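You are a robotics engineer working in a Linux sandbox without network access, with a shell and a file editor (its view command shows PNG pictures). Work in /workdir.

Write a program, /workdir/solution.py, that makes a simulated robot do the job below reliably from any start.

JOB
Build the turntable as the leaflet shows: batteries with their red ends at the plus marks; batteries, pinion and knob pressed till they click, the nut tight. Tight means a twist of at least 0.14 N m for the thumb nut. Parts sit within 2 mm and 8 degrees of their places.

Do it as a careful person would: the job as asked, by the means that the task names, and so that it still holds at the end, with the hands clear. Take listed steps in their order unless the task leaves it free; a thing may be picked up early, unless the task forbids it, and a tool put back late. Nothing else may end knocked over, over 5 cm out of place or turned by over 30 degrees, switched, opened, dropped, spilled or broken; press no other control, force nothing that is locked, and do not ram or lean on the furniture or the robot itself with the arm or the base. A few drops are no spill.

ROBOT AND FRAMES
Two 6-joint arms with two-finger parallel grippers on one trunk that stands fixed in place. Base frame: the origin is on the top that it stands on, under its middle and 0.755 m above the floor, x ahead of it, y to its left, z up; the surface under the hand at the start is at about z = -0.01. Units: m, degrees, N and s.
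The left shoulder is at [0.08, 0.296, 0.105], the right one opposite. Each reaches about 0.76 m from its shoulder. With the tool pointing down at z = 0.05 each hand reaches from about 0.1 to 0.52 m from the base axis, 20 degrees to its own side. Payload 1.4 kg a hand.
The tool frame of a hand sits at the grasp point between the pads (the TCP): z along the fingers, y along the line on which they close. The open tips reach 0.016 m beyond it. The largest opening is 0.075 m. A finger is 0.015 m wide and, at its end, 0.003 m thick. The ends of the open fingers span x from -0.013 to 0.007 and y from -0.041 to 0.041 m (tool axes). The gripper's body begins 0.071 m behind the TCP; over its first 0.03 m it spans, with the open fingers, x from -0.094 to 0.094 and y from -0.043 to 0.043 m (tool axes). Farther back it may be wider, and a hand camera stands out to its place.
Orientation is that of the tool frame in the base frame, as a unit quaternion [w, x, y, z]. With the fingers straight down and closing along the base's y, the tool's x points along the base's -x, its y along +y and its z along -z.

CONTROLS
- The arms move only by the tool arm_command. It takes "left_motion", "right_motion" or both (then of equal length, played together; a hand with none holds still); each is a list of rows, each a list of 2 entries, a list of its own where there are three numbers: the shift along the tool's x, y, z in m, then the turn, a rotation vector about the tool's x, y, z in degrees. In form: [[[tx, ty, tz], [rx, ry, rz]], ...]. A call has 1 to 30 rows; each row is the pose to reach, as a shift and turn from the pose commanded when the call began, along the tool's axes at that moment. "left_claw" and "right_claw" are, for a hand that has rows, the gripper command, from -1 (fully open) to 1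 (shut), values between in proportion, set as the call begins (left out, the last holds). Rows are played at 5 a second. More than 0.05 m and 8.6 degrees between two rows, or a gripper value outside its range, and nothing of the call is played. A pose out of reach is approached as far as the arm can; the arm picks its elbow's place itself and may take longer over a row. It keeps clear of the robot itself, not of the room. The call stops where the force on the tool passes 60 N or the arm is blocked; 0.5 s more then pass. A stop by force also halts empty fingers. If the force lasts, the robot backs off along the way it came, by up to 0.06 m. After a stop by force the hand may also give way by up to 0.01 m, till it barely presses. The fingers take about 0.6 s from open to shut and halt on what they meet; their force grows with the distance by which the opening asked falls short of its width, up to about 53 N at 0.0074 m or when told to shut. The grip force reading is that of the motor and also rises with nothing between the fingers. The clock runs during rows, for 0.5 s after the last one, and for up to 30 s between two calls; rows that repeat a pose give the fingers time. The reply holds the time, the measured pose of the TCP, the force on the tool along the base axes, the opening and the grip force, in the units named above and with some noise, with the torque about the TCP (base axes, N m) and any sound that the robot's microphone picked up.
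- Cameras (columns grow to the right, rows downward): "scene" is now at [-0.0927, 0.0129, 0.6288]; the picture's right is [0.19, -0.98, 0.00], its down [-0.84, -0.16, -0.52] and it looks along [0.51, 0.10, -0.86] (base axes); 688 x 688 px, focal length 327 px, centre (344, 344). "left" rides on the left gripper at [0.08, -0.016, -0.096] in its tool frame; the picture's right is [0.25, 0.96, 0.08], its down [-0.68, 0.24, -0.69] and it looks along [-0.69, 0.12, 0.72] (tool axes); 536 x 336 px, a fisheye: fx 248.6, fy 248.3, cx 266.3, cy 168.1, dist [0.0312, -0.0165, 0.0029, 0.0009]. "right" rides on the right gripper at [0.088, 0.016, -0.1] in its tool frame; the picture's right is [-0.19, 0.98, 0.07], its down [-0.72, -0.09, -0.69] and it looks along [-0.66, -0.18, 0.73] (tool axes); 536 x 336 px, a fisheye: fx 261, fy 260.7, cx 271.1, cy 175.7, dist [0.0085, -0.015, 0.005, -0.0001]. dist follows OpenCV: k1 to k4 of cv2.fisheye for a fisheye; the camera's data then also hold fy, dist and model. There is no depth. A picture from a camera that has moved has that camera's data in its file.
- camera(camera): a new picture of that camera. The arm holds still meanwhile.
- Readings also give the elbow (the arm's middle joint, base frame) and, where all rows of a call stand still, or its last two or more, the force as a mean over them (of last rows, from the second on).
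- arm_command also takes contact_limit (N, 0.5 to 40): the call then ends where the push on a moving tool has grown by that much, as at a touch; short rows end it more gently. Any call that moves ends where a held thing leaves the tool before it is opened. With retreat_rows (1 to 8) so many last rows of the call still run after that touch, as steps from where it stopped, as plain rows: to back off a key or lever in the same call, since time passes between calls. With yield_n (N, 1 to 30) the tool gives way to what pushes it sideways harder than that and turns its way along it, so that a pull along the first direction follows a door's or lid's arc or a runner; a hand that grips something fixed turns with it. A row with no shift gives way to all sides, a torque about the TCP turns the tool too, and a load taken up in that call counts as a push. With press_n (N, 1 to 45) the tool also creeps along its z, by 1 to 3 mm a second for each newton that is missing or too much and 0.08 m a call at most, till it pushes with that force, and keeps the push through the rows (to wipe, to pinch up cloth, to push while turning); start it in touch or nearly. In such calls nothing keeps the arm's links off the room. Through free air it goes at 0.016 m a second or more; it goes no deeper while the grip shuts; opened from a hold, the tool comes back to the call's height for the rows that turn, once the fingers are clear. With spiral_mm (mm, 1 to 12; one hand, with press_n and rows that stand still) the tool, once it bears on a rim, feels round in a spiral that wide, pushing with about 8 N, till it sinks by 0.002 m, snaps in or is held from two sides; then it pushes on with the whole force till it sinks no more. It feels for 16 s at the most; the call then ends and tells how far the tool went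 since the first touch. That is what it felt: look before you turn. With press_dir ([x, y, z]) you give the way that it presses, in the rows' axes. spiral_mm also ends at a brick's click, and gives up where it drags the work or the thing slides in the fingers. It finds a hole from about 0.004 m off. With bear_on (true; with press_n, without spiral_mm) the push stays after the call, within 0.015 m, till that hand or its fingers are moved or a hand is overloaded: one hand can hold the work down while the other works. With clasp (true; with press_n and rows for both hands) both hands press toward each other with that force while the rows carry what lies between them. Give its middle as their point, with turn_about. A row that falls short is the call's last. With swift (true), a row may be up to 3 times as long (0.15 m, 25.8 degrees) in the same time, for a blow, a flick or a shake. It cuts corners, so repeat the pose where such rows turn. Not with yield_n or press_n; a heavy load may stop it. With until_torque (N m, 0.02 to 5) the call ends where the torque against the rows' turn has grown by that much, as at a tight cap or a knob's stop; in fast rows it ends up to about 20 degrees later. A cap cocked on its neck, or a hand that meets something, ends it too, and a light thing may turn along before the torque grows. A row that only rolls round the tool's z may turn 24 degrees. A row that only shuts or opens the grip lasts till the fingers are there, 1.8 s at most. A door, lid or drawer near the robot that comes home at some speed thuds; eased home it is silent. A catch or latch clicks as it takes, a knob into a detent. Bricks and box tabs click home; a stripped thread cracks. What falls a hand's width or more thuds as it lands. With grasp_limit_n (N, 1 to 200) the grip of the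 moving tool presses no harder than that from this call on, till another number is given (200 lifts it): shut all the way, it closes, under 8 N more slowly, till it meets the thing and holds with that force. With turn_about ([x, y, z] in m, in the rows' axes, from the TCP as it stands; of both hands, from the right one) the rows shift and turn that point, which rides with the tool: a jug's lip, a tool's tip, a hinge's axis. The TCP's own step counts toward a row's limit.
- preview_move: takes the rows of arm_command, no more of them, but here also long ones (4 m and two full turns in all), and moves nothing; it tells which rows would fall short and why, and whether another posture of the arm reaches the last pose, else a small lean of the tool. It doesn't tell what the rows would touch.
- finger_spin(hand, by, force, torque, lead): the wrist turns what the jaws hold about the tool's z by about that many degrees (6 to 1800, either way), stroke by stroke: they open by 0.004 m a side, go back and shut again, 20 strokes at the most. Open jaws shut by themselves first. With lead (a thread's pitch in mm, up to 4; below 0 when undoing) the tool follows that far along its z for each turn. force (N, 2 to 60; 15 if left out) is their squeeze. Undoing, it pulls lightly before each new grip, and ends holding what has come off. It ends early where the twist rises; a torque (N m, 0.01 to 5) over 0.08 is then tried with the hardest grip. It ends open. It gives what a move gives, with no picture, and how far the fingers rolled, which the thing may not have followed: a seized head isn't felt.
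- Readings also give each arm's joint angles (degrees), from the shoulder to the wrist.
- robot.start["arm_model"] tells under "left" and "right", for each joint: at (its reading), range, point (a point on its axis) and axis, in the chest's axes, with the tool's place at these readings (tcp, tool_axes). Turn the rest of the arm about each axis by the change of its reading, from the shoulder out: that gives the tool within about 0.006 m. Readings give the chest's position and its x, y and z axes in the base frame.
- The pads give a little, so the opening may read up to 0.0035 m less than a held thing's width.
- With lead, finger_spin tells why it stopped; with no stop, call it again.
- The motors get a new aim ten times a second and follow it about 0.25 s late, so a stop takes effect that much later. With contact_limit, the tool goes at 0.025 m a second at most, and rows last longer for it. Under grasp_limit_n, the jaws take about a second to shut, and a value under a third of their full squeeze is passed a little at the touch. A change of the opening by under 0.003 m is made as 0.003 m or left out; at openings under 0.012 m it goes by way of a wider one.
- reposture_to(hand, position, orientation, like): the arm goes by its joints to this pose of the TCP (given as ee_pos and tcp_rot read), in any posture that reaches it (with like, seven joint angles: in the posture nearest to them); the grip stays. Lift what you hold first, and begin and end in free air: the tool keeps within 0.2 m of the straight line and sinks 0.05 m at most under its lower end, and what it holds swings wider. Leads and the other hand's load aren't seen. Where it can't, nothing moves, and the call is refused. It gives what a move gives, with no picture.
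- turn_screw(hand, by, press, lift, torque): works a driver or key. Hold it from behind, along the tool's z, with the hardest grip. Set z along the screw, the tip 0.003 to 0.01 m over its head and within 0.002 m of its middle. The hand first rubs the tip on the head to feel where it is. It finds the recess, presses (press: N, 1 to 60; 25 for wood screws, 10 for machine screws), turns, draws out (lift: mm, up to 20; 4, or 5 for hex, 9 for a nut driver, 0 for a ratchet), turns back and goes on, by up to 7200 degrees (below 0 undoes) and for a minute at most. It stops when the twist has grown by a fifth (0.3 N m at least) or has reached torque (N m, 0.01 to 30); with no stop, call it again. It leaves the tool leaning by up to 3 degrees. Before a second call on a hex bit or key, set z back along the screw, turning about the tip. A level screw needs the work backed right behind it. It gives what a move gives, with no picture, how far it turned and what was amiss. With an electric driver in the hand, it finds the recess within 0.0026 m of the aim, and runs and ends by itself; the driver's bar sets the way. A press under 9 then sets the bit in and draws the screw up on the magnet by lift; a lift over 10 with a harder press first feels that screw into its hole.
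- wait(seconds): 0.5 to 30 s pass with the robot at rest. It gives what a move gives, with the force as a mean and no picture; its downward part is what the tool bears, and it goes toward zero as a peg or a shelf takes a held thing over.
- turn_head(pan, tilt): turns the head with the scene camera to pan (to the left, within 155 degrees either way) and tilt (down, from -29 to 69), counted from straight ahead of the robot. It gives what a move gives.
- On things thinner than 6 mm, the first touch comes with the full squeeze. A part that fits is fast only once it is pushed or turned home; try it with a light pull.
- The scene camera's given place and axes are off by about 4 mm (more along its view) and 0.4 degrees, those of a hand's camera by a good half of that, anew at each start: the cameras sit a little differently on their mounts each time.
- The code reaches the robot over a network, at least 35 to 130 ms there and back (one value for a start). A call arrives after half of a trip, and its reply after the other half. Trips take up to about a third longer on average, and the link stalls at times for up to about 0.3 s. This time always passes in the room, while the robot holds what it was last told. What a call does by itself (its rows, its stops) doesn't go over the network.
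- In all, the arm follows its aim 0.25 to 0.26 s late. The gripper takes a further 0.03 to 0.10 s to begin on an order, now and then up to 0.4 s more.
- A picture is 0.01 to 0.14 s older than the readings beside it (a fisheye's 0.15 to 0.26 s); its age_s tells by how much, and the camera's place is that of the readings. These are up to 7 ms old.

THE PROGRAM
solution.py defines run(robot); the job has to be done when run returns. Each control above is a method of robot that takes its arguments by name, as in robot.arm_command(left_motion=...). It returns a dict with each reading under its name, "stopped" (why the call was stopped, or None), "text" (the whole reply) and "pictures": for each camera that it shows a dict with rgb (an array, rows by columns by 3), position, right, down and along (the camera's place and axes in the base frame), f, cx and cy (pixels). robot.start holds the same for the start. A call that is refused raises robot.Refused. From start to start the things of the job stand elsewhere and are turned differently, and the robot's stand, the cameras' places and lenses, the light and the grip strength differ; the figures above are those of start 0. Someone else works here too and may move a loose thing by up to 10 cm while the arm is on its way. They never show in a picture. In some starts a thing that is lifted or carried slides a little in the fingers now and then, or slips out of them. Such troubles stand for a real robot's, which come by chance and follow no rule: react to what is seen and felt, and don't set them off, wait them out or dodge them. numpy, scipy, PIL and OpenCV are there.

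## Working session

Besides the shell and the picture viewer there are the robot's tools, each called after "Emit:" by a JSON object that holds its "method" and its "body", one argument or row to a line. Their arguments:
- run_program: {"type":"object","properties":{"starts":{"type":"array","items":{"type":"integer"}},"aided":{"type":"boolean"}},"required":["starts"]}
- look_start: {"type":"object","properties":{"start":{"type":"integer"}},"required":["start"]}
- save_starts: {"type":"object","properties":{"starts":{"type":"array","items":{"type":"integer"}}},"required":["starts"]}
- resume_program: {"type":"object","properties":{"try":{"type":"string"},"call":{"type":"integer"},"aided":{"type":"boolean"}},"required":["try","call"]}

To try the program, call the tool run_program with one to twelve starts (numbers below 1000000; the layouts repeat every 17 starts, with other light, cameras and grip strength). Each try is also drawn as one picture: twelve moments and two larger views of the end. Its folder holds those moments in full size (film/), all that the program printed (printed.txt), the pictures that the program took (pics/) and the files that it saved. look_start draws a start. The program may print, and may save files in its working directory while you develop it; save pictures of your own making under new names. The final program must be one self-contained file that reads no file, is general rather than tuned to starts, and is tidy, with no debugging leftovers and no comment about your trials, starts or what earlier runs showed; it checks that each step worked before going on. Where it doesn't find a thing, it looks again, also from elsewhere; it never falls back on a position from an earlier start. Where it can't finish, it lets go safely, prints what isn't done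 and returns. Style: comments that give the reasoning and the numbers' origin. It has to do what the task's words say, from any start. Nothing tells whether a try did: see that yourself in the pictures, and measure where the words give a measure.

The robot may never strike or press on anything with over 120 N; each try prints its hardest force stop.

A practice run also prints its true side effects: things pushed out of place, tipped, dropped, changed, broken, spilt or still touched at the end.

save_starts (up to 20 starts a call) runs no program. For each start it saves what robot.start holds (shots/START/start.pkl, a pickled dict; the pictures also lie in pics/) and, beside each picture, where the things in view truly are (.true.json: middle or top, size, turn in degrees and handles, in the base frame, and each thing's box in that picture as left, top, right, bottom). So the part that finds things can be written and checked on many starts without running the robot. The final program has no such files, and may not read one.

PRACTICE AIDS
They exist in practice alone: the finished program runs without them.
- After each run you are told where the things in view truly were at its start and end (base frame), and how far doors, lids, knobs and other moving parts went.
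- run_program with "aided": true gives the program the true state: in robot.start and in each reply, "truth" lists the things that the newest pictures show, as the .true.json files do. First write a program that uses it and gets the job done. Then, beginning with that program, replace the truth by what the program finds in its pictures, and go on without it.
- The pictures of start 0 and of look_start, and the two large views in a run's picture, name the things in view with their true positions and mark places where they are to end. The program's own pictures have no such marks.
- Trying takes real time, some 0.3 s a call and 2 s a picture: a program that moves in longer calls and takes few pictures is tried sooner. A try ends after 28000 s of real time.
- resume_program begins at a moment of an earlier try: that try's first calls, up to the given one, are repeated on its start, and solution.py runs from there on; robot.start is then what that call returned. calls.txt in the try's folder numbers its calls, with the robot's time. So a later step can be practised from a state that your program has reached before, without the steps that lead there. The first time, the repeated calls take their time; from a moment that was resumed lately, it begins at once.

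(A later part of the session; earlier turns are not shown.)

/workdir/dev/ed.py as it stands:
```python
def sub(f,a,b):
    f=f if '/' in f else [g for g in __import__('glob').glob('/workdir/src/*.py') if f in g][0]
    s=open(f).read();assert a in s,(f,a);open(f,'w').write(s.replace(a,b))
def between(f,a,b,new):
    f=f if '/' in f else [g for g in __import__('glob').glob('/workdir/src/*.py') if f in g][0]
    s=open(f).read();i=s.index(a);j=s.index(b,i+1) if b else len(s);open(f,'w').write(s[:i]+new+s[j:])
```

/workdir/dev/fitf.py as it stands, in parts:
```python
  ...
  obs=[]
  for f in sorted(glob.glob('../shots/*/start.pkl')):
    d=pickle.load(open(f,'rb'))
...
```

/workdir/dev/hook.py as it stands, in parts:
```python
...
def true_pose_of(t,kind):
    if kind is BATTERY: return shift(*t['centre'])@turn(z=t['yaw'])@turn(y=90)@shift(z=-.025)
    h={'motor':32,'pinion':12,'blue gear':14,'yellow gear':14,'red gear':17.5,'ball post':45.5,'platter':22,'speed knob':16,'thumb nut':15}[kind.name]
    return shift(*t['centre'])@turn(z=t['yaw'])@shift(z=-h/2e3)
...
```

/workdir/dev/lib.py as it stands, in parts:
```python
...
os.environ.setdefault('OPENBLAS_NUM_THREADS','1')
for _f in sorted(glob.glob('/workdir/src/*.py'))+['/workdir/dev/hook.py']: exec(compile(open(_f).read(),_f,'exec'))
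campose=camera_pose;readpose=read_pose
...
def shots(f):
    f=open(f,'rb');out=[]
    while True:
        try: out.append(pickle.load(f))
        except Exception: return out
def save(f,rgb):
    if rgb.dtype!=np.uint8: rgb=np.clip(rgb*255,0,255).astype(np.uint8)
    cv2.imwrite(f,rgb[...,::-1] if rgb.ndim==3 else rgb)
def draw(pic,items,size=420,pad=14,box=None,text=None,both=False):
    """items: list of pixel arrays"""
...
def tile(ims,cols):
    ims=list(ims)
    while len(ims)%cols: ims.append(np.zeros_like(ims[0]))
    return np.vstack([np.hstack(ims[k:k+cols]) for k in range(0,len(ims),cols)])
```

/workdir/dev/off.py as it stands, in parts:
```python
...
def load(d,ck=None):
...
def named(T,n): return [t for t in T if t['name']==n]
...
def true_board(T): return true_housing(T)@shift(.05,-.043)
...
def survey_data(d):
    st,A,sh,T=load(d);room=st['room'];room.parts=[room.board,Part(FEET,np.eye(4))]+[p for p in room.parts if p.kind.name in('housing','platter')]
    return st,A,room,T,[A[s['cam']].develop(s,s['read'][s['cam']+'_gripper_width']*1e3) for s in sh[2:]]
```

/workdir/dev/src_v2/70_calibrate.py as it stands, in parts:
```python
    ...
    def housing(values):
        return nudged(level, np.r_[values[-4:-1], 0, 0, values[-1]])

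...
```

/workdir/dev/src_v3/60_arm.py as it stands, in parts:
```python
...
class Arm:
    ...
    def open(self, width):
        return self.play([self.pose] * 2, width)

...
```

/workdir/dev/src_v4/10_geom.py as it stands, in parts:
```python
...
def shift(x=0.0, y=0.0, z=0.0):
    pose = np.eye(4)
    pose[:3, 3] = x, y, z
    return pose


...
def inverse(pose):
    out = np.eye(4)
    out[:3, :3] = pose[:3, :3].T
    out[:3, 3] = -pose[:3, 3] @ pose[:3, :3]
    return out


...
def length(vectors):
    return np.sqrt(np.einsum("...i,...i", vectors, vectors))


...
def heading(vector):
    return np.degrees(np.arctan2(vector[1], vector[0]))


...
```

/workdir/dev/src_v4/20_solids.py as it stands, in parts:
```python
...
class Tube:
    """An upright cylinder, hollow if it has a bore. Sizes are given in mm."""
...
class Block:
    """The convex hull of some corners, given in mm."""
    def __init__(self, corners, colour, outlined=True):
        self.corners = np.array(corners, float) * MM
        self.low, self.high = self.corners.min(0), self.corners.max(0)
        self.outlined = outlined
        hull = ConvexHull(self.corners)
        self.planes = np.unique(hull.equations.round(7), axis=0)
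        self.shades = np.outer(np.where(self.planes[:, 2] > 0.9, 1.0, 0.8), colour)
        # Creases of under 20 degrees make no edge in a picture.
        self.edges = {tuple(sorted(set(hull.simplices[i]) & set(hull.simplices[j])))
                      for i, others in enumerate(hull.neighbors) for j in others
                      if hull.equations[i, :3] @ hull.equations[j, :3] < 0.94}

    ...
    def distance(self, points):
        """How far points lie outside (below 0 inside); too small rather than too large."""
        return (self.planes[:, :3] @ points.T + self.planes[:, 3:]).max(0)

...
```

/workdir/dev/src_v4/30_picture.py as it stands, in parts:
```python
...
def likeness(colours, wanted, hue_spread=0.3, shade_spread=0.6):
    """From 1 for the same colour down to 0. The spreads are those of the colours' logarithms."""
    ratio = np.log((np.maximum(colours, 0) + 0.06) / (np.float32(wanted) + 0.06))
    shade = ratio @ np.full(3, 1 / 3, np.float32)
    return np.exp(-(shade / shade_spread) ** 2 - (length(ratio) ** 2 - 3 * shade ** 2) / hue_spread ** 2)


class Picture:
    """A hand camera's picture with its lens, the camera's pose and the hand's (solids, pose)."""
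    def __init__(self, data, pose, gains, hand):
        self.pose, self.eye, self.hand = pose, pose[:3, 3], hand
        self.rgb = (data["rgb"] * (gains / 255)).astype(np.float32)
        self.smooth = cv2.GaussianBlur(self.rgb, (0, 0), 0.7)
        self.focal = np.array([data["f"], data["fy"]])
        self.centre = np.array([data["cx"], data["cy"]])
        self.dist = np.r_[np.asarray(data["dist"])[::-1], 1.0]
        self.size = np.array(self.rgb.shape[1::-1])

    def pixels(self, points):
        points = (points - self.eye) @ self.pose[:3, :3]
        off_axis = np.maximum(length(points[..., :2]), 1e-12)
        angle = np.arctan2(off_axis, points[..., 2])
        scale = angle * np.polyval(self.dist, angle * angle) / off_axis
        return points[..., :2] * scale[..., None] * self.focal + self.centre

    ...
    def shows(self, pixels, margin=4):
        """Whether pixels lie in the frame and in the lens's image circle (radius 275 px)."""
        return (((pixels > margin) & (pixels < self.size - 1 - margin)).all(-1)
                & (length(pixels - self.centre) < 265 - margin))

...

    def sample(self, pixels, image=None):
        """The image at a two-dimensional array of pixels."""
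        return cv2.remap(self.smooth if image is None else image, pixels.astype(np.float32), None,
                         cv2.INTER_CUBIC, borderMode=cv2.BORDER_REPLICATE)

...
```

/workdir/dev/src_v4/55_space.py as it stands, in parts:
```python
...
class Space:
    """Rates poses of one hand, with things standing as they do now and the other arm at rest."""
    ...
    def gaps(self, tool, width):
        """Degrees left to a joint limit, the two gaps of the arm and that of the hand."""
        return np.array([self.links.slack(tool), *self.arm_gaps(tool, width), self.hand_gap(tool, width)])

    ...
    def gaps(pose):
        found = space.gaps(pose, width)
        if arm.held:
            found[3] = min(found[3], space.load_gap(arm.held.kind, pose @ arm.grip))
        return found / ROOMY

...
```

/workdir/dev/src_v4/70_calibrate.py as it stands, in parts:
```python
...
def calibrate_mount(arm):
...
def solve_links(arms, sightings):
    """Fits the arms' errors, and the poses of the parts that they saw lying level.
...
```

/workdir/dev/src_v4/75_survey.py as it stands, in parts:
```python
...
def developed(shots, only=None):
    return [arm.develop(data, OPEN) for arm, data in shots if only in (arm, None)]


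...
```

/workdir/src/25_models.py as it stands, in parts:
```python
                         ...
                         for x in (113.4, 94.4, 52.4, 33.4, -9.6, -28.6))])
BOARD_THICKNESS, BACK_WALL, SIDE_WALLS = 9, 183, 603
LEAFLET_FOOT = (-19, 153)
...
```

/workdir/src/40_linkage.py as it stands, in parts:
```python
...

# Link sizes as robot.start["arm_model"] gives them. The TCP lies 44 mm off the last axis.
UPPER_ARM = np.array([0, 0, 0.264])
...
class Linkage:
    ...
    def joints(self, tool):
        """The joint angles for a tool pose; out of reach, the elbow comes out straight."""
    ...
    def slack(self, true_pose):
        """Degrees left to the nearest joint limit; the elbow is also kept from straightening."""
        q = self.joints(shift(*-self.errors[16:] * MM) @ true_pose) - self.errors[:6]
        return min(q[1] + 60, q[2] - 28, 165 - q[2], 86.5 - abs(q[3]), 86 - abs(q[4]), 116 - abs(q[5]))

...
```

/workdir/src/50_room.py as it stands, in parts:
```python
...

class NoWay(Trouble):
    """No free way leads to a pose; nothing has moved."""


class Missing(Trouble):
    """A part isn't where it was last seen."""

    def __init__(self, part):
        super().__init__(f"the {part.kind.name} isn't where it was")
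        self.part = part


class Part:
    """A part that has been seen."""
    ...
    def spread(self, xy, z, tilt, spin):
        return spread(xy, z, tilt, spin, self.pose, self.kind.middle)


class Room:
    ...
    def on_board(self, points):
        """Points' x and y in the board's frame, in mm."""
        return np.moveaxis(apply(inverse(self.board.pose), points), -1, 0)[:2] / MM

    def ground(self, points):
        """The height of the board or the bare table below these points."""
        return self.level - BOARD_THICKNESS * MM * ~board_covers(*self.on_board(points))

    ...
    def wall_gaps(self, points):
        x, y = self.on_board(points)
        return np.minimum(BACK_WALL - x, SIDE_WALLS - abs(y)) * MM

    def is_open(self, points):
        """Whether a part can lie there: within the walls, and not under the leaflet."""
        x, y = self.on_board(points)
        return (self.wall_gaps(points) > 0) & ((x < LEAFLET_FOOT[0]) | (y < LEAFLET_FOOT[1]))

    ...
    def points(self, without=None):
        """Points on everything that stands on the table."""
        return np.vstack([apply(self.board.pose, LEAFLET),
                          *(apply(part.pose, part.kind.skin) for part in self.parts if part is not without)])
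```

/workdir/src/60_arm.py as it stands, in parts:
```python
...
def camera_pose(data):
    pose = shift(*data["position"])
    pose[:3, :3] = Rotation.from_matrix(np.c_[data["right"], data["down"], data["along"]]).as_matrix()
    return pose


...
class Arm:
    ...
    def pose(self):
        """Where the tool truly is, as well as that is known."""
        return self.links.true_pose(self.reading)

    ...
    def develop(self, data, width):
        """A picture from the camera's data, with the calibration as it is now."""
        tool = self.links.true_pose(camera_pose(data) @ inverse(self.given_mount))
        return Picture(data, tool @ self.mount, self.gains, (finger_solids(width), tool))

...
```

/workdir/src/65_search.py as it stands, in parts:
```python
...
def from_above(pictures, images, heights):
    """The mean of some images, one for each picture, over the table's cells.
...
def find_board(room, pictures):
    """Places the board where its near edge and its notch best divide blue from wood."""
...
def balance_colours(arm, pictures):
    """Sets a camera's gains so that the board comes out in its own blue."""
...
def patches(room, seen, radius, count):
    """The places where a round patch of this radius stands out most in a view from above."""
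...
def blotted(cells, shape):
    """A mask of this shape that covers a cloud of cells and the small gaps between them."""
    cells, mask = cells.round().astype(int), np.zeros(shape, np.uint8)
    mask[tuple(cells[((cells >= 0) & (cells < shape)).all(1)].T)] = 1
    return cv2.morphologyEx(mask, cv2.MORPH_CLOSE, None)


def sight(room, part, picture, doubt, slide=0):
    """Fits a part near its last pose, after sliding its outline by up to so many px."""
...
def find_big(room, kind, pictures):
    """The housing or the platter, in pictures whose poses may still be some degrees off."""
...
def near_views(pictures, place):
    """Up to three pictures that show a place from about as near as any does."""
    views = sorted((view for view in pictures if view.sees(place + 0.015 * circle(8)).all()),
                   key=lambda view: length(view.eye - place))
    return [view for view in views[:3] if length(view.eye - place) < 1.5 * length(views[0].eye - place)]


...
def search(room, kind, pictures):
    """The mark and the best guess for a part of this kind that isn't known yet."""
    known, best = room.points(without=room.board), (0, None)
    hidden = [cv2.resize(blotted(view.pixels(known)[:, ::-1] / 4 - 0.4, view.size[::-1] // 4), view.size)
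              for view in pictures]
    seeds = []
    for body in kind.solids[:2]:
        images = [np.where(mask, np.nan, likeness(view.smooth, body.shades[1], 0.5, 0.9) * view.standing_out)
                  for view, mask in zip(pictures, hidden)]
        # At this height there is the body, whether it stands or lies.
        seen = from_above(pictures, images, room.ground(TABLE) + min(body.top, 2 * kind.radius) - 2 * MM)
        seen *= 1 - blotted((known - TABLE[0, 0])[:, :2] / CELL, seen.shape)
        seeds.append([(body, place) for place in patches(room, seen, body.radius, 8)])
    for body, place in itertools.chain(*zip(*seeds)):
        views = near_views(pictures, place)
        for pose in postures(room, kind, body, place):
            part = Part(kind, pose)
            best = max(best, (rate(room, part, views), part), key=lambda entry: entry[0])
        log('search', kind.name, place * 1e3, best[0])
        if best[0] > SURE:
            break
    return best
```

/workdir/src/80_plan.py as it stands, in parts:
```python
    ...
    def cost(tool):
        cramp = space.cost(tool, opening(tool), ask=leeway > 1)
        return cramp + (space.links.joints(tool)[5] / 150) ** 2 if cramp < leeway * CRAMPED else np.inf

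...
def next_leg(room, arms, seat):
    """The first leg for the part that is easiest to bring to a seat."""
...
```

```bash
cd /workdir; grep -v "camera\|^search\|^links\|^way 1 " runs/033_start15/log.txt | grep -v "^  #" | cut -c1-220 | head -50; tail -22 runs/033_start1/log.txt | cut -c1-330 | grep -v "^  File\|^    "
```

```text
mount left [-2.06  1.11  0.54  0.04 -0.   -0.02] 0.9408602150537635
mount right [ 2.03 -1.24 -1.57  0.03 -0.01  0.01] 0.805
big housing 0 [0.87 0.89 0.85 0.27 0.22 0.3  0.31 0.39 0.35 0.28 0.25 0.31]
big platter 0 [0.99 0.99 0.98 0.99 1.   0.97 0.99 1.   0.98 0.99 1.   0.98]
  0.   -0.94  2.08 -0.61  1.3   0.18] [0. 0. 0. 0. 0. 0.]
  0.   -0.98  0.05  1.44  0.03  1.44] [0.32 0.17 0.05 0.46 0.08 0.39]
  0.   -0.98  0.08  0.05  0.04  0.31] [0.31 0.53 0.19 0.41 0.33 0.73]
  0.   -0.98 -0.01 -0.24  0.19 -0.43] [0.46 0.52 0.11 0.63 0.41 0.65]
  0.   -0.98  0.29 -0.25  0.26 -0.02] [0.55 0.51 0.52 0.58 0.43 0.66]
way 0.5 16
  0.   -0.98  0.18  0.06  0.36  0.14] [0.49 0.53 0.53 0.53 0.41 0.6 ]
  0.   -0.98 -0.03 -0.08  0.1   0.14] [0.48 0.49 0.57 0.64 0.47 0.95]
  0.   -0.98 -0.05 -0.14 -0.11 -0.17] [0.44 0.47 0.6  0.53 0.57 0.88]
  0.   -0.98 -0.16 -0.32 -0.04 -0.24] [0.51 0.79 0.75 0.7  0.68 0.86]
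  0.   -0.98  0.16 -0.04  0.21  0.05] [0.52 0.8  0.77 0.64 0.67 0.85]
 -1.   -0.75  0.   -0.    0.    0.    2.38  2.88  4.74 -1.72] [0.49 0.76 0.73 0.62 0.65 0.82]
 -1.17 -1.6   0.   -0.    0.    0.    4.36 -0.62 -0.61 -1.38] [0.5  0.73 0.7  0.64 0.67 0.8 ]
 -1.44 -2.34 -0.    0.   -0.    0.   -1.41  0.92 -0.72 -7.38] [0.51 0.75 0.68 0.66 0.73 0.98]
 -2.1  -2.79 -0.   -0.   -0.   -0.   -0.4   0.62 -0.28 -6.87] [0.48 0.77 0.67 0.69 0.77 1.16]
 -2.07 -2.43 -0.    0.    0.   -0.    0.05 -0.17 -0.02 -0.13] [0.49 0.75 0.67 0.68 0.74 1.13]
 -2.41 -2.95  0.    0.   -0.    0.   -0.34 -0.28 -0.14 -0.76] [0.5  0.74 0.64 0.66 0.71 1.12]
 -2.48 -2.41 -0.   -0.    0.   -0.   -0.08 -0.03 -0.26 -0.48] [0.48 0.74 0.63 0.66 0.7  1.1 ]
 -2.39 -2.27  0.    0.    0.    0.    0.29  0.01  0.05 -0.48] [0.51 0.72 0.64 0.69 0.72 1.09]
 -0.53 -3.19 -0.67 -0.04  1.74 -0.   -1.09 -0.86 -1.81 -0.46] [0.53 0.73 0.66 1.09 0.76 1.06]
 -0.31 -3.15  0.09 -0.1  -0.13  0.03  0.   -0.01  0.12  0.01] [0.52 0.73 0.65 1.06 0.78 1.04]
 -0.21 -2.57  0.18 -0.12 -0.22  0.06  0.09 -0.1  -0.04  0.01] [0.5  0.74 0.81 1.04 0.74 1.03]
  0.5  -2.93  0.22 -0.44 -0.35  0.1   0.24  0.54  0.4   0.1 ] [0.54 0.88 0.85 1.05 0.75 1.01]
way 0.5 35
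redness -668.3659789510391
redness -599.0519680354278
redness -403.9138964995995
FIND red gear 0 0.78 [241.06 457.81  11.71] [ 0.02 -0.01  1.  ]
FIND blue gear 0 0.87 [ 67.58 583.82   3.68] [ 0.   -0.02  1.  ]
FIND yellow gear 0 0.81 [234.21 393.74   8.02] [0.   0.03 1.  ]
FIND battery 0 0.88 [457.08  70.91  11.88] [ 0.91 -0.42 -0.04]
FIND battery 0 0.83 [161.32  52.67   3.13] [ 0.21 -0.98 -0.01]
FIND battery 0 0.66 [379.25   7.56   0.7 ] [ 1.   -0.09 -0.01]
FIND ball post 0 0.86 [218.63 578.3   27.3 ] [ 0.01 -0.01  1.  ]
FIND ball post 0 0.76 [179.69 376.05  25.89] [ 0.01 -0.03  1.  ]
FIND ball post 0 0.88 [146.3  452.    26.17] [ 0.01 -0.01  1.  ]
FIND ball post 0 0.86 [158.01 411.51  27.21] [-0.   -0.01  1.  ]
FIND speed knob 0 0.7 [251.68  25.92   2.33] [-0.    0.01  1.  ]
FIND thumb nut 0 0.82 [ 220.3  -348.36    7.57] [-0.02  0.04  1.  ]
FIND motor 0 0.6 [299.18  31.66  11.01] [ 0.02 -0.02  1.  ]
FIND pinion 0 0.74 [188.01 -37.79   4.18] [-0.05 -0.02  1.  ]
CHECKPOINT battery 150 t 333.0 cpu 99 21:34:00
plan battery [161.32  52.67   3.13] 5.2 [[156.0, 77.0, 3.0], (0, -90.0, 25.0), [254.0, 242.0, 20.0]]
plan battery [457.08  70.91  11.88] inf []
plan battery [379.25   7.56   0.7 ] inf []
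way 0.5 0
lib.Trouble: a pose was out of reach
```

```bash
cd /workdir; grep -n "out of reach" -B4 runs/033_start1/log.txt | cut -c1-430 | head -12; cat > /tmp/a.py <<'E'
import sys;sys.path.insert(0,'/workdir/dev')
from off import *
job=pickle.load(open('runs/033_start15/ck150.pkl','rb'));room,arms=job.room,job.arms
Arm.reaches=lambda s,p:True
for a in arms:
    sp=Space(a);print(a.side,a.pose[:3,3],a.links.joints(a.pose),sp.gaps(a.pose,75)/ROOMY,sp.gaps(a.rest,75)/ROOMY)
leg=next_leg(room,arms,job.seats[0]);a=leg.arm;sp=Space(a);print(leg.tool,a.links.joints(leg.tool))
for h in(0,40,60,80):
  for y in(0,-.05,.05): 
    v=shift(z=h*MM)@leg.tool@shift(y=y);print(h,y,sp.cost(v,28,.02),sp.gaps(v,75)/ROOMY,sp.gaps(v,28)/ROOMY)
E
python /tmp/a.py
```

```text
307-  #144 t301.6 l 30 [  86.1 -169.5   62.6] {'claw': -1.0} -> [ -5.5 463.   97.7] F [1.7, -2.3, -0.4] w 75.0 0.1  
308-  #145 t303.0 l 4 [-38.2  51.8  33.7] {'claw': -1.0} -> [-56.4 414.   80.1] F [0.1, 0.3, 0.6] w 75.0 0.0  
309-  #146 camera left
310-way 1 22
311:  #147 t307.0 l 22 [-28.6  28.8  12.1] {'claw': -1.0} -> [-157.5  416.4   86.7] F [1.4, -0.8, -1.2] w 75.0 0.1  left hand out of reach, approached as far as the arm can: row 15 (row 15: joint 1 at its end (1 is at the shoulder); short by 0.01 m and 7.0 degrees)
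--
337-  File "/workdir/src/60_arm.py", line 85, in play
338-    return self.send([difference(self.reading, self.links.reading(pose)) for pose in poses], width, **options)
339-           ~~~~~~~~~^^^^^^^^^^^^^^^^^^^^^^^^^^^^^^^^^^^^^^^^^^^^^^^^^^^^^^^^^^^^^^^^^^^^^^^^^^^^^^^^^^^^^^^^^^
340-  File "/workdir/src/60_arm.py", line 79, in send
341:    raise Trouble("a pose was out of reach")
342:lib.Trouble: a pose was out of reach
left [0.06 0.65 0.12] [ 73.03   9.77  99.72  67.78  19.74 -99.27] [7.44 5.32 1.92 2.22] [2.69 1.6  2.87 2.22]
right [ 0.26 -0.29  0.15] [  1.02  -6.08 105.55  80.5    0.77  -0.24] [3.45 1.47 2.57 2.22] [3.01 1.6  2.31 2.22]
[[-0.21  0.98 -0.    0.16]
 [ 0.98  0.21 -0.    0.05]
 [-0.   -0.   -1.    0.01]
 [ 0.    0.    0.    1.  ]] [-69.18  13.78 115.1   51.12  -0.    -8.76]
0 0 3.655322145574836 [17.86  0.74  4.    1.21] [17.86  0.74  4.    0.4 ]
0 -0.05 11.391424306464037 [17.95 -0.85  4.    0.13] [17.95 -0.29  4.    1.21]
0 0.05 2.247667641565685 [17.54  0.74  4.    0.13] [17.54  0.74  4.    0.86]
40 0 9.920420766578427 [13.36 -0.17  4.    1.79] [13.36 -0.17  4.    1.64]
40 -0.05 10.571744385029204 [13.43 -0.74  4.    1.3 ] [13.43 -0.22  4.    1.91]
40 0.05 9.920420766578427 [13.11 -0.17  4.    1.63] [13.11 -0.17  4.    1.79]
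60 0 16.023339031118727 [11.12 -0.62  4.    2.04] [11.12 -0.62  4.    2.2 ]
60 -0.05 16.023339031118738 [11.18 -0.86  4.    1.49] [11.18 -0.62  4.    2.22]
60 0.05 16.023339031118727 [10.89 -0.62  4.    1.68] [10.89 -0.62  4.    1.84]
80 0 10.941628060921936 [ 8.88 -0.25  4.    2.07] [ 8.88 -0.25  4.    2.22]
80 -0.05 10.941628060921936 [ 8.93 -0.58  4.    2.2 ] [ 8.93 -0.25  4.    2.22]
80 0.05 10.941628060921936 [ 8.66 -0.25  4.    1.99] [ 8.66 -0.25  4.    1.99]
```

```bash
cd /workdir; python - <<'E'
import pickle,glob
f=sorted(glob.glob('shots/*/start.pkl'))[0];s=pickle.load(open(f,'rb'))
for side in('left','right'):
    m=s['arm_model'][side];J=m['joints'] if 'joints' in m else m
    print([(j['at'],j['range']) for j in J])
import sys;sys.path.insert(0,'/workdir/dev')
from ed import *
sub('20_','''        # Creases of under''','''        # The bounding box's planes keep distances from coming out far too small beyond sharp edges.
        self.bounds = np.r_[self.planes, np.c_[np.eye(3), -self.high], np.c_[-np.eye(3), self.low]]
        # Creases of under''')
sub('20_','(self.planes[:, :3] @ points.T + self.planes[:, 3:]).max(0)','(self.bounds[:, :3] @ points.T + self.bounds[:, 3:]).max(0)')
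sub('30_','''        self.rgb = (data["rgb"] * (gains / 255)).astype(np.float32)
        self.smooth = cv2.GaussianBlur(self.rgb, (0, 0), 0.7)
''','''        self.smooth = cv2.GaussianBlur(np.float32(data["rgb"] * (gains / 255)), (0, 0), 0.7)
''')
sub('30_','self.rgb.shape','self.smooth.shape')
E
sed -i 's/pic\.rgb/pic.smooth/' dev/hook.py dev/lib.py; grep -n "\.rgb" src/*.py; python /tmp/a.py | tail -9
```

```text
src/30_picture.py:18:        self.rgb = (data["rgb"] * (gains / 255)).astype(np.float32)
src/30_picture.py:19:        self.smooth = cv2.GaussianBlur(self.rgb, (0, 0), 0.7)
src/30_picture.py:23:        self.size = np.array(self.rgb.shape[1::-1])
40 0 9.920420766578427 [13.36 -0.17  4.    1.79] [13.36 -0.17  4.    1.64]
40 -0.05 10.571744385029204 [13.43 -0.74  4.    1.3 ] [13.43 -0.22  4.    1.91]
40 0.05 9.920420766578427 [13.11 -0.17  4.    1.63] [13.11 -0.17  4.    1.79]
60 0 16.023339031118727 [11.12 -0.62  4.    2.04] [11.12 -0.62  4.    2.2 ]
60 -0.05 16.023339031118738 [11.18 -0.86  4.    1.49] [11.18 -0.62  4.    2.22]
60 0.05 16.023339031118727 [10.89 -0.62  4.    1.68] [10.89 -0.62  4.    1.84]
80 0 10.941628060921936 [ 8.88 -0.25  4.    2.07] [ 8.88 -0.25  4.    2.22]
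80 -0.05 10.941628060921936 [ 8.93 -0.58  4.    2.2 ] [ 8.93 -0.25  4.    2.22]
80 0.05 10.941628060921936 [ 8.66 -0.25  4.    1.99] [ 8.66 -0.25  4.    1.99]Traceback (most recent call last):
  File "<stdin>", line 5, in <module>
TypeError: string indices must be integers, not 'str'
```

```bash
cd /workdir; python - <<'E'
import pickle,glob
f=sorted(glob.glob('shots/*/start.pkl'))[0];s=pickle.load(open(f,'rb'))
for side in('left','right'):
    m=s['arm_model'][side];print({k:m[k] for k in('at','range')})
import sys;sys.path.insert(0,'/workdir/dev')
from ed import *
sub('20_','''        # Creases of under''','''        # The bounding box's planes keep distances from coming out far too small beyond sharp edges.
        self.bounds = np.r_[self.planes, np.c_[np.eye(3), -self.high], np.c_[-np.eye(3), self.low]]
        # Creases of under''')
sub('20_','(self.planes[:, :3] @ points.T + self.planes[:, 3:]).max(0)','(self.bounds[:, :3] @ points.T + self.bounds[:, 3:]).max(0)')
sub('30_','''        self.rgb = (data["rgb"] * (gains / 255)).astype(np.float32)
        self.smooth = cv2.GaussianBlur(self.rgb, (0, 0), 0.7)
''','''        self.smooth = cv2.GaussianBlur(np.float32(data["rgb"] * (gains / 255)), (0, 0), 0.7)
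''')
sub('30_','self.rgb.shape','self.smooth.shape')
s=open('/workdir/dev/hook.py').read()
s+='''
def _block_state(s,d):
    s.__dict__.update(d);s.bounds=np.r_[s.planes,np.c_[np.eye(3),-s.high],np.c_[-np.eye(3),s.low]]
Block.__setstate__=_block_state
'''
open('/workdir/dev/hook.py','w').write(s)
E
python /tmp/a.py | tail -9 | head -4
```

```text
{'at': [11.19, 3.74, 0.0, 100.94, 75.8, 89.72, 11.18], 'range': [[-148.0, 173.0], [-88.0, 118.0], [0.0, 0.0], [2.0, 175.0], [-88.0, 88.0], [2.0, 178.0], [-118.0, 118.0]]}
{'at': [0.39, 26.2, 0.0, 72.03, 82.95, 89.77, 0.47], 'range': [[-148.0, 173.0], [-88.0, 118.0], [0.0, 0.0], [2.0, 175.0], [-88.0, 88.0], [2.0, 178.0], [-118.0, 118.0]]}
40 0 0.0 [13.36  2.26  4.    1.85] [13.36  2.99  4.    1.64]
40 -0.05 3.638390084741518 [13.43 -0.24  4.    1.3 ] [13.43  0.49  4.    1.91]
40 0.05 0.0 [13.11  3.84  4.    1.63] [13.11  3.84  4.    1.79]
60 0 0.0 [11.12  2.26  4.    2.04] [11.12  2.99  4.    2.2 ]
```

```bash
cd /workdir; python - <<'E'
import sys;sys.path.insert(0,'/workdir/dev')
from ed import *
sub('40_','return min(q[1] + 60, q[2] - 28, 165 - q[2], 86.5 - abs(q[3]), 86 - abs(q[4]), 116 - abs(q[5]))','return min(*(q - (-145, -60, 28, -86.5, -86, -116)), *((145, 115, 165, 86.5, 86, 116) - q))')
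E
grep -B1 "camera" runs/033_start1/log.txt | grep -o "\-> \[[^]]*\]" | tail -26 | tr '\n' ' '; grep "^big" runs/033_start1/log.txt; python - <<'E'
import sys;sys.path.insert(0,'/workdir/dev')
from off import *
st,A,sh,T=load('runs/029_start1');B=true_board(T);print(B[:3,3],heading(B[:3,0]),named(T,'turntable housing'),named(T,'turntable leaflet'),named(T,'blue backdrop board'))
E
```

```text
-> [ 461.8 -297.9  125.3] -> [ 351.3 -257.   127.5] -> [ 225.4 -265.8  128.2] -> [ 216.2 -139.6  131.5] -> [ 103.4 -116.2  125.2] -> [ 223.9 -122.9  129.1] -> [ 349.7 -114.6  125.1] -> [ 430.1 -164.2  124.3] -> [423.6  55.9 129.6] -> [362.   57.9 124.2] -> [218.1  36.1 124.9] -> [137.5  41.3 126.8] -> [ 96.4 169.6 127.6] -> [220.3 177.9 121.9] -> [343.3 172.6 127.4] -> [421.8 130.1 122.2] -> [352.1 343.  128.4] -> [226.9 317.6 123.9] -> [247.  108.7 126.5] -> [106.1 453.  125. ] -> [226.7 446.7 124.1] -> [339.7 478.8 129. ] -> [306.6 566.  124.8] -> [250.9 568.5 122. ] -> [146.7 587.6 123.3] -> [-56.4 414.   80.1] big housing 0 [0.77 0.42 0.85 0.35 0.34 0.25 0.33 0.41 0.38 0.3  0.3  0.29]
big platter 0 [0.85 0.89 0.92 0.85 0.88 0.92 0.84 0.87 0.95 0.86 0.89 0.94]
[0.38 0.09 0.  ] 0.030382097178375034 [{'name': 'turntable housing', 'centre': [0.33, 0.136, 0.044], 'size': [0.21, 0.2, 0.086], 'yaw': -90.0, 'tilt': 0, 'foot_top_z': [0.001, 0.087]}] [{'name': 'turntable leaflet', 'centre': [0.455, 0.456, 0.134], 'size': [0.42, 0.193, 0.265], 'yaw': -90.0, 'tilt': 0, 'foot_top_z': [0.001, 0.267]}] []
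```

View /workdir/runs/033_start1/film.png

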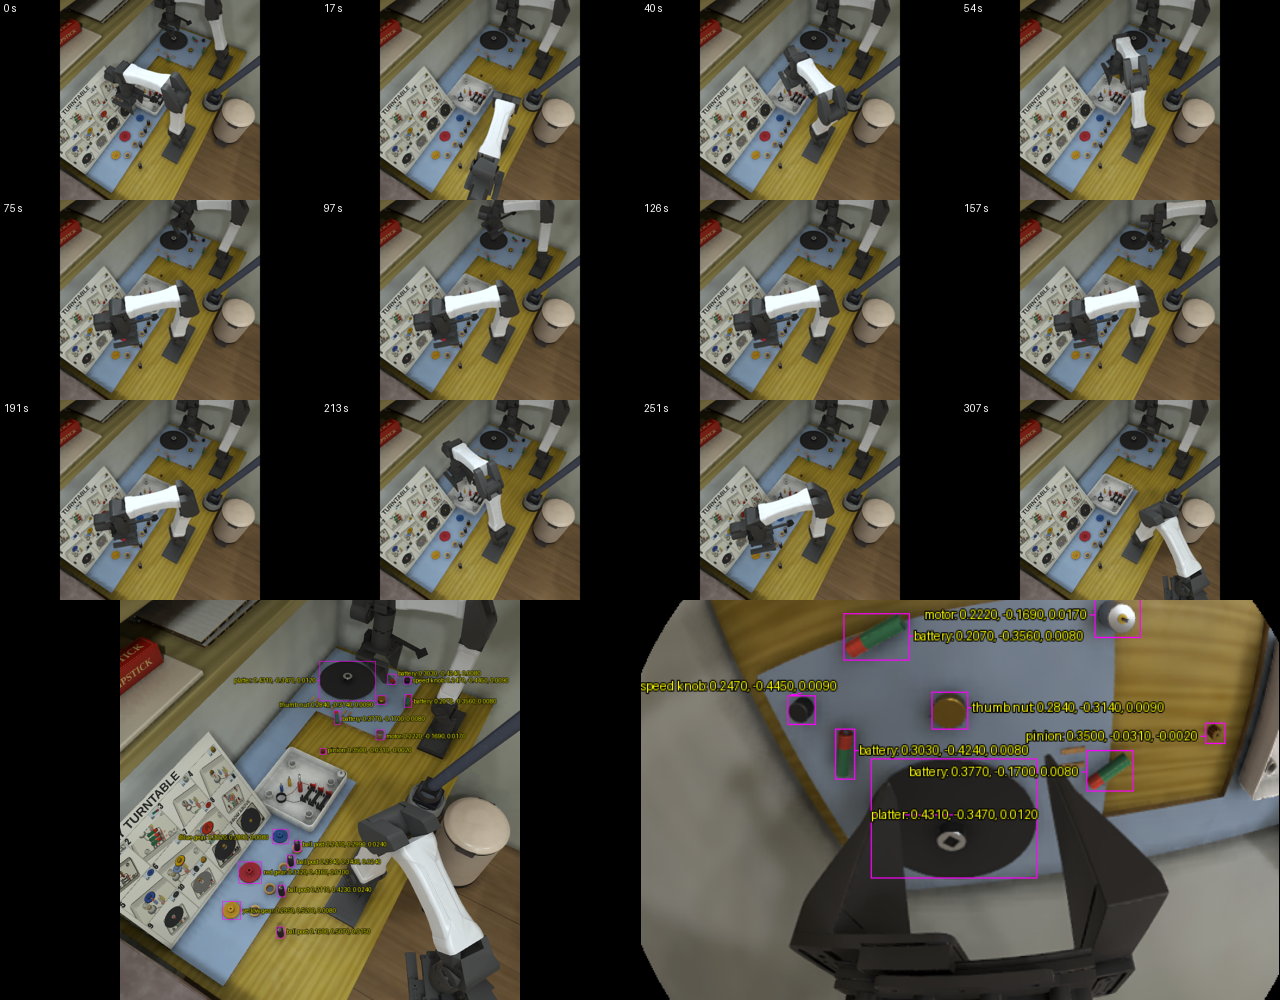

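```bash
cd /workdir; grep "^FIND\|^search" runs/033_start1/log.txt | tail -42 | cut -c1-120
```

```text
FIND battery 0 0.76 [ 304.38 -426.72    6.  ] [-0.86  0.51  0.01]
search battery [ 202.5  -340.      0.66] 0.8431936599812582
FIND battery 0 0.84 [ 210.1  -358.45    1.7 ] [ 0.21 -0.98  0.02]
search battery [ 372.5  -165.     -8.34] 0.8192984454726252
FIND battery 0 0.82 [ 375.71 -170.42    6.59] [ 0.57 -0.82 -0.02]
search ball post [ 247.5  -445.      0.66] 0.24005503791089824
search ball post [ 332.5  -375.      0.66] 0.2563800667025972
search ball post [242.5  300.     0.66] 0.820844791309819
FIND ball post 0 0.82 [242.23 298.81  22.75] [-0.05  0.04  1.  ]
search ball post [ 247.5  -445.      0.66] 0.24005503791089824
search ball post [ 332.5  -375.      0.66] 0.2563800667025972
search ball post [232.5  342.5    0.66] 0.9150853074745421
FIND ball post 0 0.92 [233.44 344.06  22.96] [-0.01 -0.    1.  ]
search ball post [ 247.5  -445.      0.66] 0.24005503791089824
search ball post [ 332.5  -375.      0.66] 0.2563800667025972
search ball post [157.5  510.    -8.34] 0.8674663543668715
FIND ball post 0 0.87 [156.65 508.3   16.11] [ 0.01 -0.01  1.  ]
search ball post [ 247.5  -445.      0.66] 0.24005503791089824
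search ball post [ 332.5  -375.      0.66] 0.2563800667025972
search ball post [210.   422.5    0.66] 0.9077176904543274
FIND ball post 0 0.91 [209.39 424.55  23.3 ] [ 0.   -0.02  1.  ]
search speed knob [ 247.5  -445.      0.66] 0.9734205697447943
FIND speed knob 0 0.97 [ 248.38 -446.61    6.04] [-0.05  0.03  1.  ]
search thumb nut [ 285.   -315.      0.66] 0.7979629588610755
FIND thumb nut 0 0.8 [ 283.59 -315.62    7.27] [-0.03  0.03  1.  ]
search motor [212.5  450.     0.66] 0.3099177174030123
search motor [ 115.   -312.5    -8.34] 0.3099177174030123
search motor [ 207.5  -455.      0.66] 0.3099177174030123
search motor [ 30.   -55.    -8.34] 0.31354999541120376
search motor [212.5   42.5    0.66] 0.31354999541120376
search motor [   7.5  -270.     -8.34] 0.31354999541120376
search motor [217.5  647.5    0.66] 0.31354999541120376
search motor [-40.   410.    -8.34] 0.3307259372342269
search motor [212.5  400.     0.66] 0.3307259372342269
search motor [ 110.   -295.     -8.34] 0.3307259372342269
search motor [212.5  135.     0.66] 0.3307259372342269
search motor [-25.    65.    -8.34] 0.3307259372342269
search motor [ 357.5  -177.5     0.66] 0.3307259372342269
search motor [ -5.   -70.    -8.34] 0.3307259372342269
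search motor [210.    67.5    0.66] 0.3307259372342269
search motor [350.   665.     0.66] 0.3307259372342269
FIND motor 0 0.33 [-53.6  375.89   4.05] [-0.06  1.   -0.02]
```

```bash
cd /workdir; cat dev/tf.py; cat > /tmp/a.py <<'E'
import sys;sys.path.insert(0,'/workdir/dev')
from off import *
sh=shots('runs/033_start1/shots.pk');ims=[]
for s in sh:
    p=Picture(s,camera_pose(s),np.ones(3),None);c=np.array([.222,-.169,.025])
    if length(p.eye-c)<.3 and p.shows(p.pixels(c),10): ims.append(draw(p,[],200,box=[p.pixels(c)-25,p.pixels(c)+25],text=f"{s['n']} {s['cam']} {length(p.eye-c):.2f}"))
save('/tmp/a.png',tile(ims,6))
E
python /tmp/a.py
```

```text
import sys;sys.path.insert(0,'/workdir/dev')
from off import *
KIT=[(RED_GEAR,1),(BLUE_GEAR,1),(YELLOW_GEAR,1),(BATTERY,3),(POST,4),(KNOB,1),(NUT,1),(MOTOR,1),(PINION,1)]
for d in sys.argv[1:]:
    st,A,room,T,P=survey_data('runs/030_start'+d);t0=time.time();o=[];ims=[];E=[]
    for kind,n in KIT:
        tr=named(T,kind.name);o.append(kind.name[:4].upper())
        for i in range(n):
            m,p=search(room,kind,P)
            t=min(tr,key=lambda t:length(t['centre']-p.middle));e=length(t['centre']-p.middle)*1e3;ti=angle_between(p.pose[:3,2],UP)
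            if kind is BATTERY: ti=abs(90-ti)
            o.append(f"{m:.2f}"+(f"e{e:.0f}"+(f"t{ti:.0f}/{t['tilt']}" if max(ti,t['tilt'])>4 else '') if e<25 else 'X'))
            if m<.62:
                for v in near_views(P,p.middle)[:2]: ims.append(draw(v,[Outline(v,kind.solids,sight(room,p,v,spread(2,1,.3,.3),4).pose,[v.hand,*room.beside(p)]).pixels],200,10,text=d+' '+o[-1]))
            if e<25: straighten(room,p);room.parts.append(p);E.append((kind.name,(p.middle-t['centre'])*1e3))
    print(d,len(P),round(time.time()-t0),*o);pickle.dump((ims,E),open(f'/tmp/tf{d}.pkl','wb'));pickle.dump(st,open(f'/tmp/room{d}.pkl','wb'))
```

View /tmp/a.png

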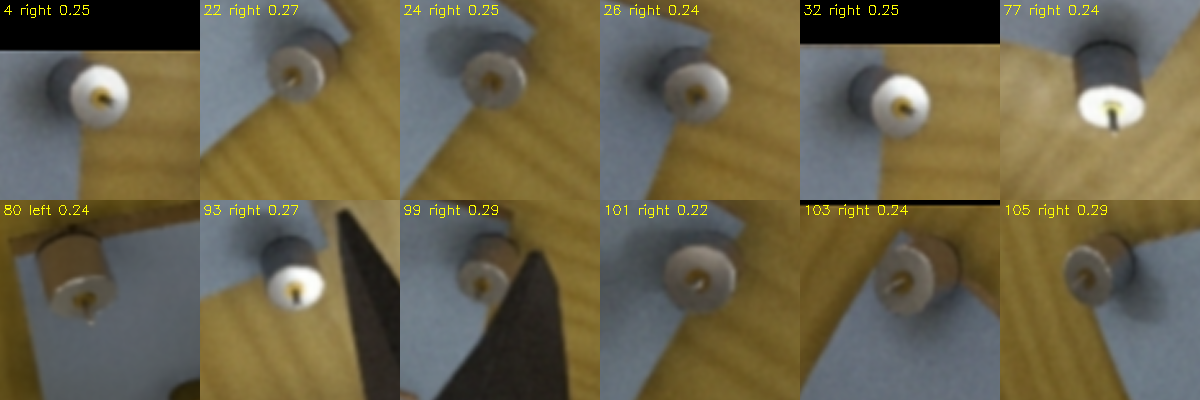

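```bash
cd /workdir; cat >> dev/off.py <<'E'
class Replay:
    """feeds recorded pictures back, for the steps up to the survey's end"""
def rebuild(d):
    """calibration from the recorded shots of a run"""
    sh=shots(d+'/shots.pk');room=Room();arms=[]
    class R: start=None
    for side in('left','right'):
        s=[s for s in sh if s['cam']==side][0];R.start=dict(s['read'],pictures={side:s});a=Arm(R,side,room);arms.append(a)
        a.look=lambda a=a,s=s:a.develop(s,a.width);calibrate_mount(a);del a.look;a.robot=None
    arms[0].other,arms[1].other=arms[::-1];A={a.side:a for a in arms}
    S=[(A[s['cam']],s) for s in sh[2:16]];find_board(room,developed(S))
    for a in arms: balance_colours(a,developed(S,a))
    room.housing=find_big(room,HOUSING,developed(S));platter=find_big(room,PLATTER,developed(S));room.parts+=[room.housing,platter];sg=[]
    for i,s in enumerate(sh[16:38]):
        arm=A[s['cam']];part=platter if 10<=i<18 else room.housing;arm.reading=camera_pose(s)@inverse(arm.given_mount)
        fit=sight(room,part,arm.develop(s,75),spread(30,30,6,10),slide=40)
        if fit.support>.6 and fit.count>60:
            sg.append((arm,arm.reading,part,inverse(arm.pose)@fit.pose,np.linalg.inv(np.linalg.cholesky(fit.doubt+spread(1,1,.2,.2)))));solve_links(arms,sg)
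    room.board.pose[2,3]=room.housing.pose[2,3];find_board(room,developed(S))
    pickle.dump(dict(arms=arms,room=room),open(d+'/ck999.pkl','wb'))
E
cat > /tmp/a.py <<'E'
import sys;sys.path.insert(0,'/workdir/dev')
from off import *
if not os.path.exists('runs/033_start1/ck999.pkl'): rebuild('runs/033_start1')
def edge(v):
    g=np.log(v.smooth+.1);gx,gy=cv2.Sobel(g,-1,1,0)/8,cv2.Sobel(g,-1,0,1)/8
    return np.tanh(np.sqrt((gx**2+gy**2).sum(-1))/.08)
for d in ['033_start1']+['030_start%d'%k for k in(12,15,18,20,23,26,34,47)]:
    st,A,room,T,P=survey_data('runs/'+d);o=[]
    for t in T:
        k=KINDS_BY_NAME.get(t['name'])
        if k and k not in(MOTOR,PINION,PLATTER): room.parts.append(Part(k,true_pose_of(t,k)))
    known=room.points(without=room.board)
    hidden = [cv2.resize(blotted(view.pixels(known)[:, ::-1] / 4 - 0.4, view.size[::-1] // 4), view.size) for view in P]
    t=named(T,'motor')[0];kind=MOTOR
    def rank(imgs,body,h):
        seen=from_above(P,[np.where(m,np.nan,i) for i,m in zip(imgs,hidden)],h+min(body.top, 2 * kind.radius) - 2 * MM)
        seen*=(1 - blotted((room.points() - TABLE[0, 0])[:, :2] / CELL, seen.shape))*(room.on_board(TABLE)[0]>-380)
        pl=patches(room,seen,body.radius,40);r=[i for i,p in enumerate(pl) if length(p[:2]-t['centre'][:2])<.012];return r[0] if r else 99
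    g=room.ground(TABLE)
    for b in kind.solids[:2]: o.append(rank([likeness(v.smooth,b.shades[1],.5,.9)*v.standing_out for v in P],b,g))
    o.append(rank([v.standing_out for v in P],kind.solids[0],g))
    o.append(rank([edge(v) for v in P],Tube(14,0,22,BLACK),g))
    o.append(rank([edge(v) for v in P],Tube(14,0,22,BLACK),room.level-.004))
    print(d,o)
E
python /tmp/a.py
```

```text
033_start1 [8, 99, 3, 29, 30]
030_start12 [0, 5, 5, 11, 21]
030_start15 [0, 5, 2, 2, 10]
030_start18 [99, 0, 99, 26, 27]
030_start20 [0, 99, 1, 8, 5]
030_start23 [0, 99, 1, 7, 15]
030_start26 [1, 28, 0, 19, 30]
030_start34 [0, 99, 7, 7, 10]
030_start47 [4, 2, 13, 9, 38]
```

```bash
cd /workdir; cat > /tmp/a.py <<'E'
import sys;sys.path.insert(0,'/workdir/dev')
from off import *
def roundness(v,r,floor=.02,w=.25):
    down,right=np.gradient(np.log(v.smooth+.1),axis=(0,1));e=((right+1j*down)**2).sum(-1);e/=abs(e)+floor**2
    n=int(1.6*r);y,x=np.mgrid[-n:n+1,-n:n+1];ring=np.exp(-((np.hypot(x,y)/r-1)/w)**2);k=ring/ring.sum()*np.exp(2j*np.arctan2(y,x))
    return np.maximum(cv2.dilate(cv2.filter2D(e.real,-1,k.real)+cv2.filter2D(e.imag,-1,k.imag),np.ones((7,7))),0)**2
for d in ['033_start1']+['030_start%d'%k for k in(12,15,18,20,23,26,34,47)]:
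    st,A,room,T,P=survey_data('runs/'+d);o=[];t0=time.time()
    for t in T:
        k=KINDS_BY_NAME.get(t['name'])
        if k and k not in(MOTOR,PINION,PLATTER): room.parts.append(Part(k,true_pose_of(t,k)))
    known=room.points(without=room.board)
    hidden = [cv2.resize(blotted(view.pixels(known)[:, ::-1] / 4 - 0.4, view.size[::-1] // 4), view.size) for view in P]
    def rank(imgs,body,h):
        seen=from_above(P,[np.where(m,np.nan,i) for i,m in zip(imgs,hidden)],h+min(body.top, 2 * kind.radius) - 2 * MM)
        seen*=(1 - blotted((room.points() - TABLE[0, 0])[:, :2] / CELL, seen.shape))*(room.on_board(TABLE)[0]>-380)
        pl=patches(room,seen,body.radius,40);r=[i for i,p in enumerate(pl) if length(p[:2]-t['centre'][:2])<.012];return r[0] if r else 99
    g=room.ground(TABLE)
    for kind in(MOTOR,PINION):
      t=named(T,kind.name)[0];o.append(kind.name)
      for fl,w in((.02,.25),(.04,.25),(.02,.15)):
        o.append(rank([roundness(v,.8*v.focal[0]*kind.radius/(v.eye[2]-room.level),fl,w) for v in P],kind.solids[0],g))
    print(d,o,round(time.time()-t0))
E
python /tmp/a.py
```

```text
033_start1 ['motor', 3, 3, 3, 'pinion', 3, 3, 3] 16
030_start12 ['motor', 5, 5, 5, 'pinion', 0, 0, 0] 10
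030_start15 ['motor', 4, 4, 4, 'pinion', 0, 0, 0] 16
030_start18 ['motor', 3, 3, 3, 'pinion', 3, 3, 3] 16
030_start20 ['motor', 4, 4, 2, 'pinion', 2, 1, 2] 16
030_start23 ['motor', 3, 3, 3, 'pinion', 3, 3, 2] 12
030_start26 ['motor', 2, 3, 2, 'pinion', 0, 0, 0] 14
030_start34 ['motor', 4, 4, 3, 'pinion', 0, 0, 0] 14
030_start47 ['motor', 3, 3, 2, 'pinion', 0, 0, 0] 15
```

```bash
cd /workdir; python - <<'E'
import sys;sys.path.insert(0,'/workdir/dev')
from ed import *
sub('30_','    def sample(','''    def roundness(self, radius):
        """An image that is high where edges run round a pixel at about this radius (px), whatever the colours."""
        down, right = np.gradient(np.log(self.smooth + 0.1), axis=(0, 1))
        # Doubled angles make an edge the same whichever of its sides is the brighter.
        edges = ((right + 1j * down) ** 2).sum(-1)
        edges /= abs(edges) + 0.02 ** 2
        y, x = np.mgrid[:2 * int(1.5 * radius) + 1, :2 * int(1.5 * radius) + 1] - int(1.5 * radius)
        ring = np.exp(-(6 * np.hypot(x, y) / radius - 6) ** 2 + 2j * np.arctan2(y, x))
        score = (cv2.filter2D(edges.real, -1, ring.real) + cv2.filter2D(edges.imag, -1, ring.imag)) / abs(ring).sum()
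        return cv2.dilate(score.clip(0) ** 2, np.ones((7, 7)))

    def sample(''')
between('65_','    known, best = room.points','        views = near_views(pictures, place)','''    known, best = room.points(without=room.board), (0, None)
    hidden = [cv2.resize(blotted(view.pixels(known)[:, ::-1] / 4 - 0.4, view.size[::-1] // 4), view.size)
              for view in pictures]

    def suggest(body, cue):
        images = (np.where(mask, np.nan, cue(view, body)) for view, mask in zip(pictures, hidden))
        # At this height there is the body, whether it stands or lies.
        seen = from_above(pictures, images, room.ground(TABLE) + min(body.top, 2 * kind.radius) - 2 * MM)
        seen *= 1 - blotted((known - TABLE[0, 0])[:, :2] / CELL, seen.shape)
        return [(body, place) for place in patches(room, seen, body.radius, 8)]

    def colour(view, body):
        return likeness(view.smooth, body.shades[1], 0.5, 0.9) * view.standing_out

    def shape(view, body):
        return view.roundness(0.8 * view.focal[0] * body.radius / (view.eye[2] - room.level))

    def seeds():
        by_colour = [*itertools.chain(*zip(*(suggest(body, colour) for body in kind.solids[:2])))]
        yield from by_colour[:4]
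        # Bright metal takes on the colours of what is round it.
        yield from suggest(kind.solids[0], shape)
        yield from by_colour[4:]

    for body, place in seeds():
''')
sub('50_','''within the walls, and not under the leaflet."""
        x, y = self.on_board(points)
        return (self.wall_gaps(points) > 0) &''','''on the table, within the walls, and not under the leaflet."""
        x, y = self.on_board(points)
        return (x > TABLE_EDGE) & (self.wall_gaps(points) > 0) &''')
sub('25_','BOARD_THICKNESS, BACK_WALL, SIDE_WALLS = 9, 183, 603','BOARD_THICKNESS, TABLE_EDGE, BACK_WALL, SIDE_WALLS = 9, -380, 183, 603')
between('50_','class NoWay','class Missing','')
for f in('60_','70_','75_'): sub(f,'NoWay','Trouble')
E
bash dev/tf.sh 2>&1 | tail -9; cat dev/tf.sh
```

```text
red gear [-1.16  2.12 -0.93] [1.1  0.74 1.23]
blue gear [-3.13  3.05  0.97] [1.08 1.62 0.73]
yellow gear [-1.38  1.99 -1.1 ] [0.77 1.39 1.06]
battery [-0.86 -1.37 -0.85] [1.51 1.18 0.91]
ball post [-0.97  2.22 -0.84] [1.52 2.2  1.91]
speed knob [-0.73 -1.   -1.78] [1.12 0.83 0.54]
thumb nut [-0.58 -1.97 -2.7 ] [1.32 0.95 0.59]
motor [ 0.5  -1.3  -0.62] [0.74 1.52 0.81]
pinion [ 0.1  -1.03  0.15] [0.82 0.49 1.34]
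python dev/tf.py 18 47 12 15 > /tmp/o1 & python dev/tf.py 34 26 20 23 >/tmp/o2; wait; cat /tmp/o1 /tmp/o2
python - <<'F'
import sys;sys.path.insert(0,'/workdir/dev')
from off import *
D=[pickle.load(open(f,'rb')) for f in glob.glob('/tmp/tf*.pkl')];E=sum([d[1] for d in D],[])
save('/tmp/m.png',tile(sum([d[0] for d in D],[])[:36],6))
for n in dict(E): e=np.array([v for k,v in E if k==n]);print(n,e.mean(0),e.std(0))
F
```

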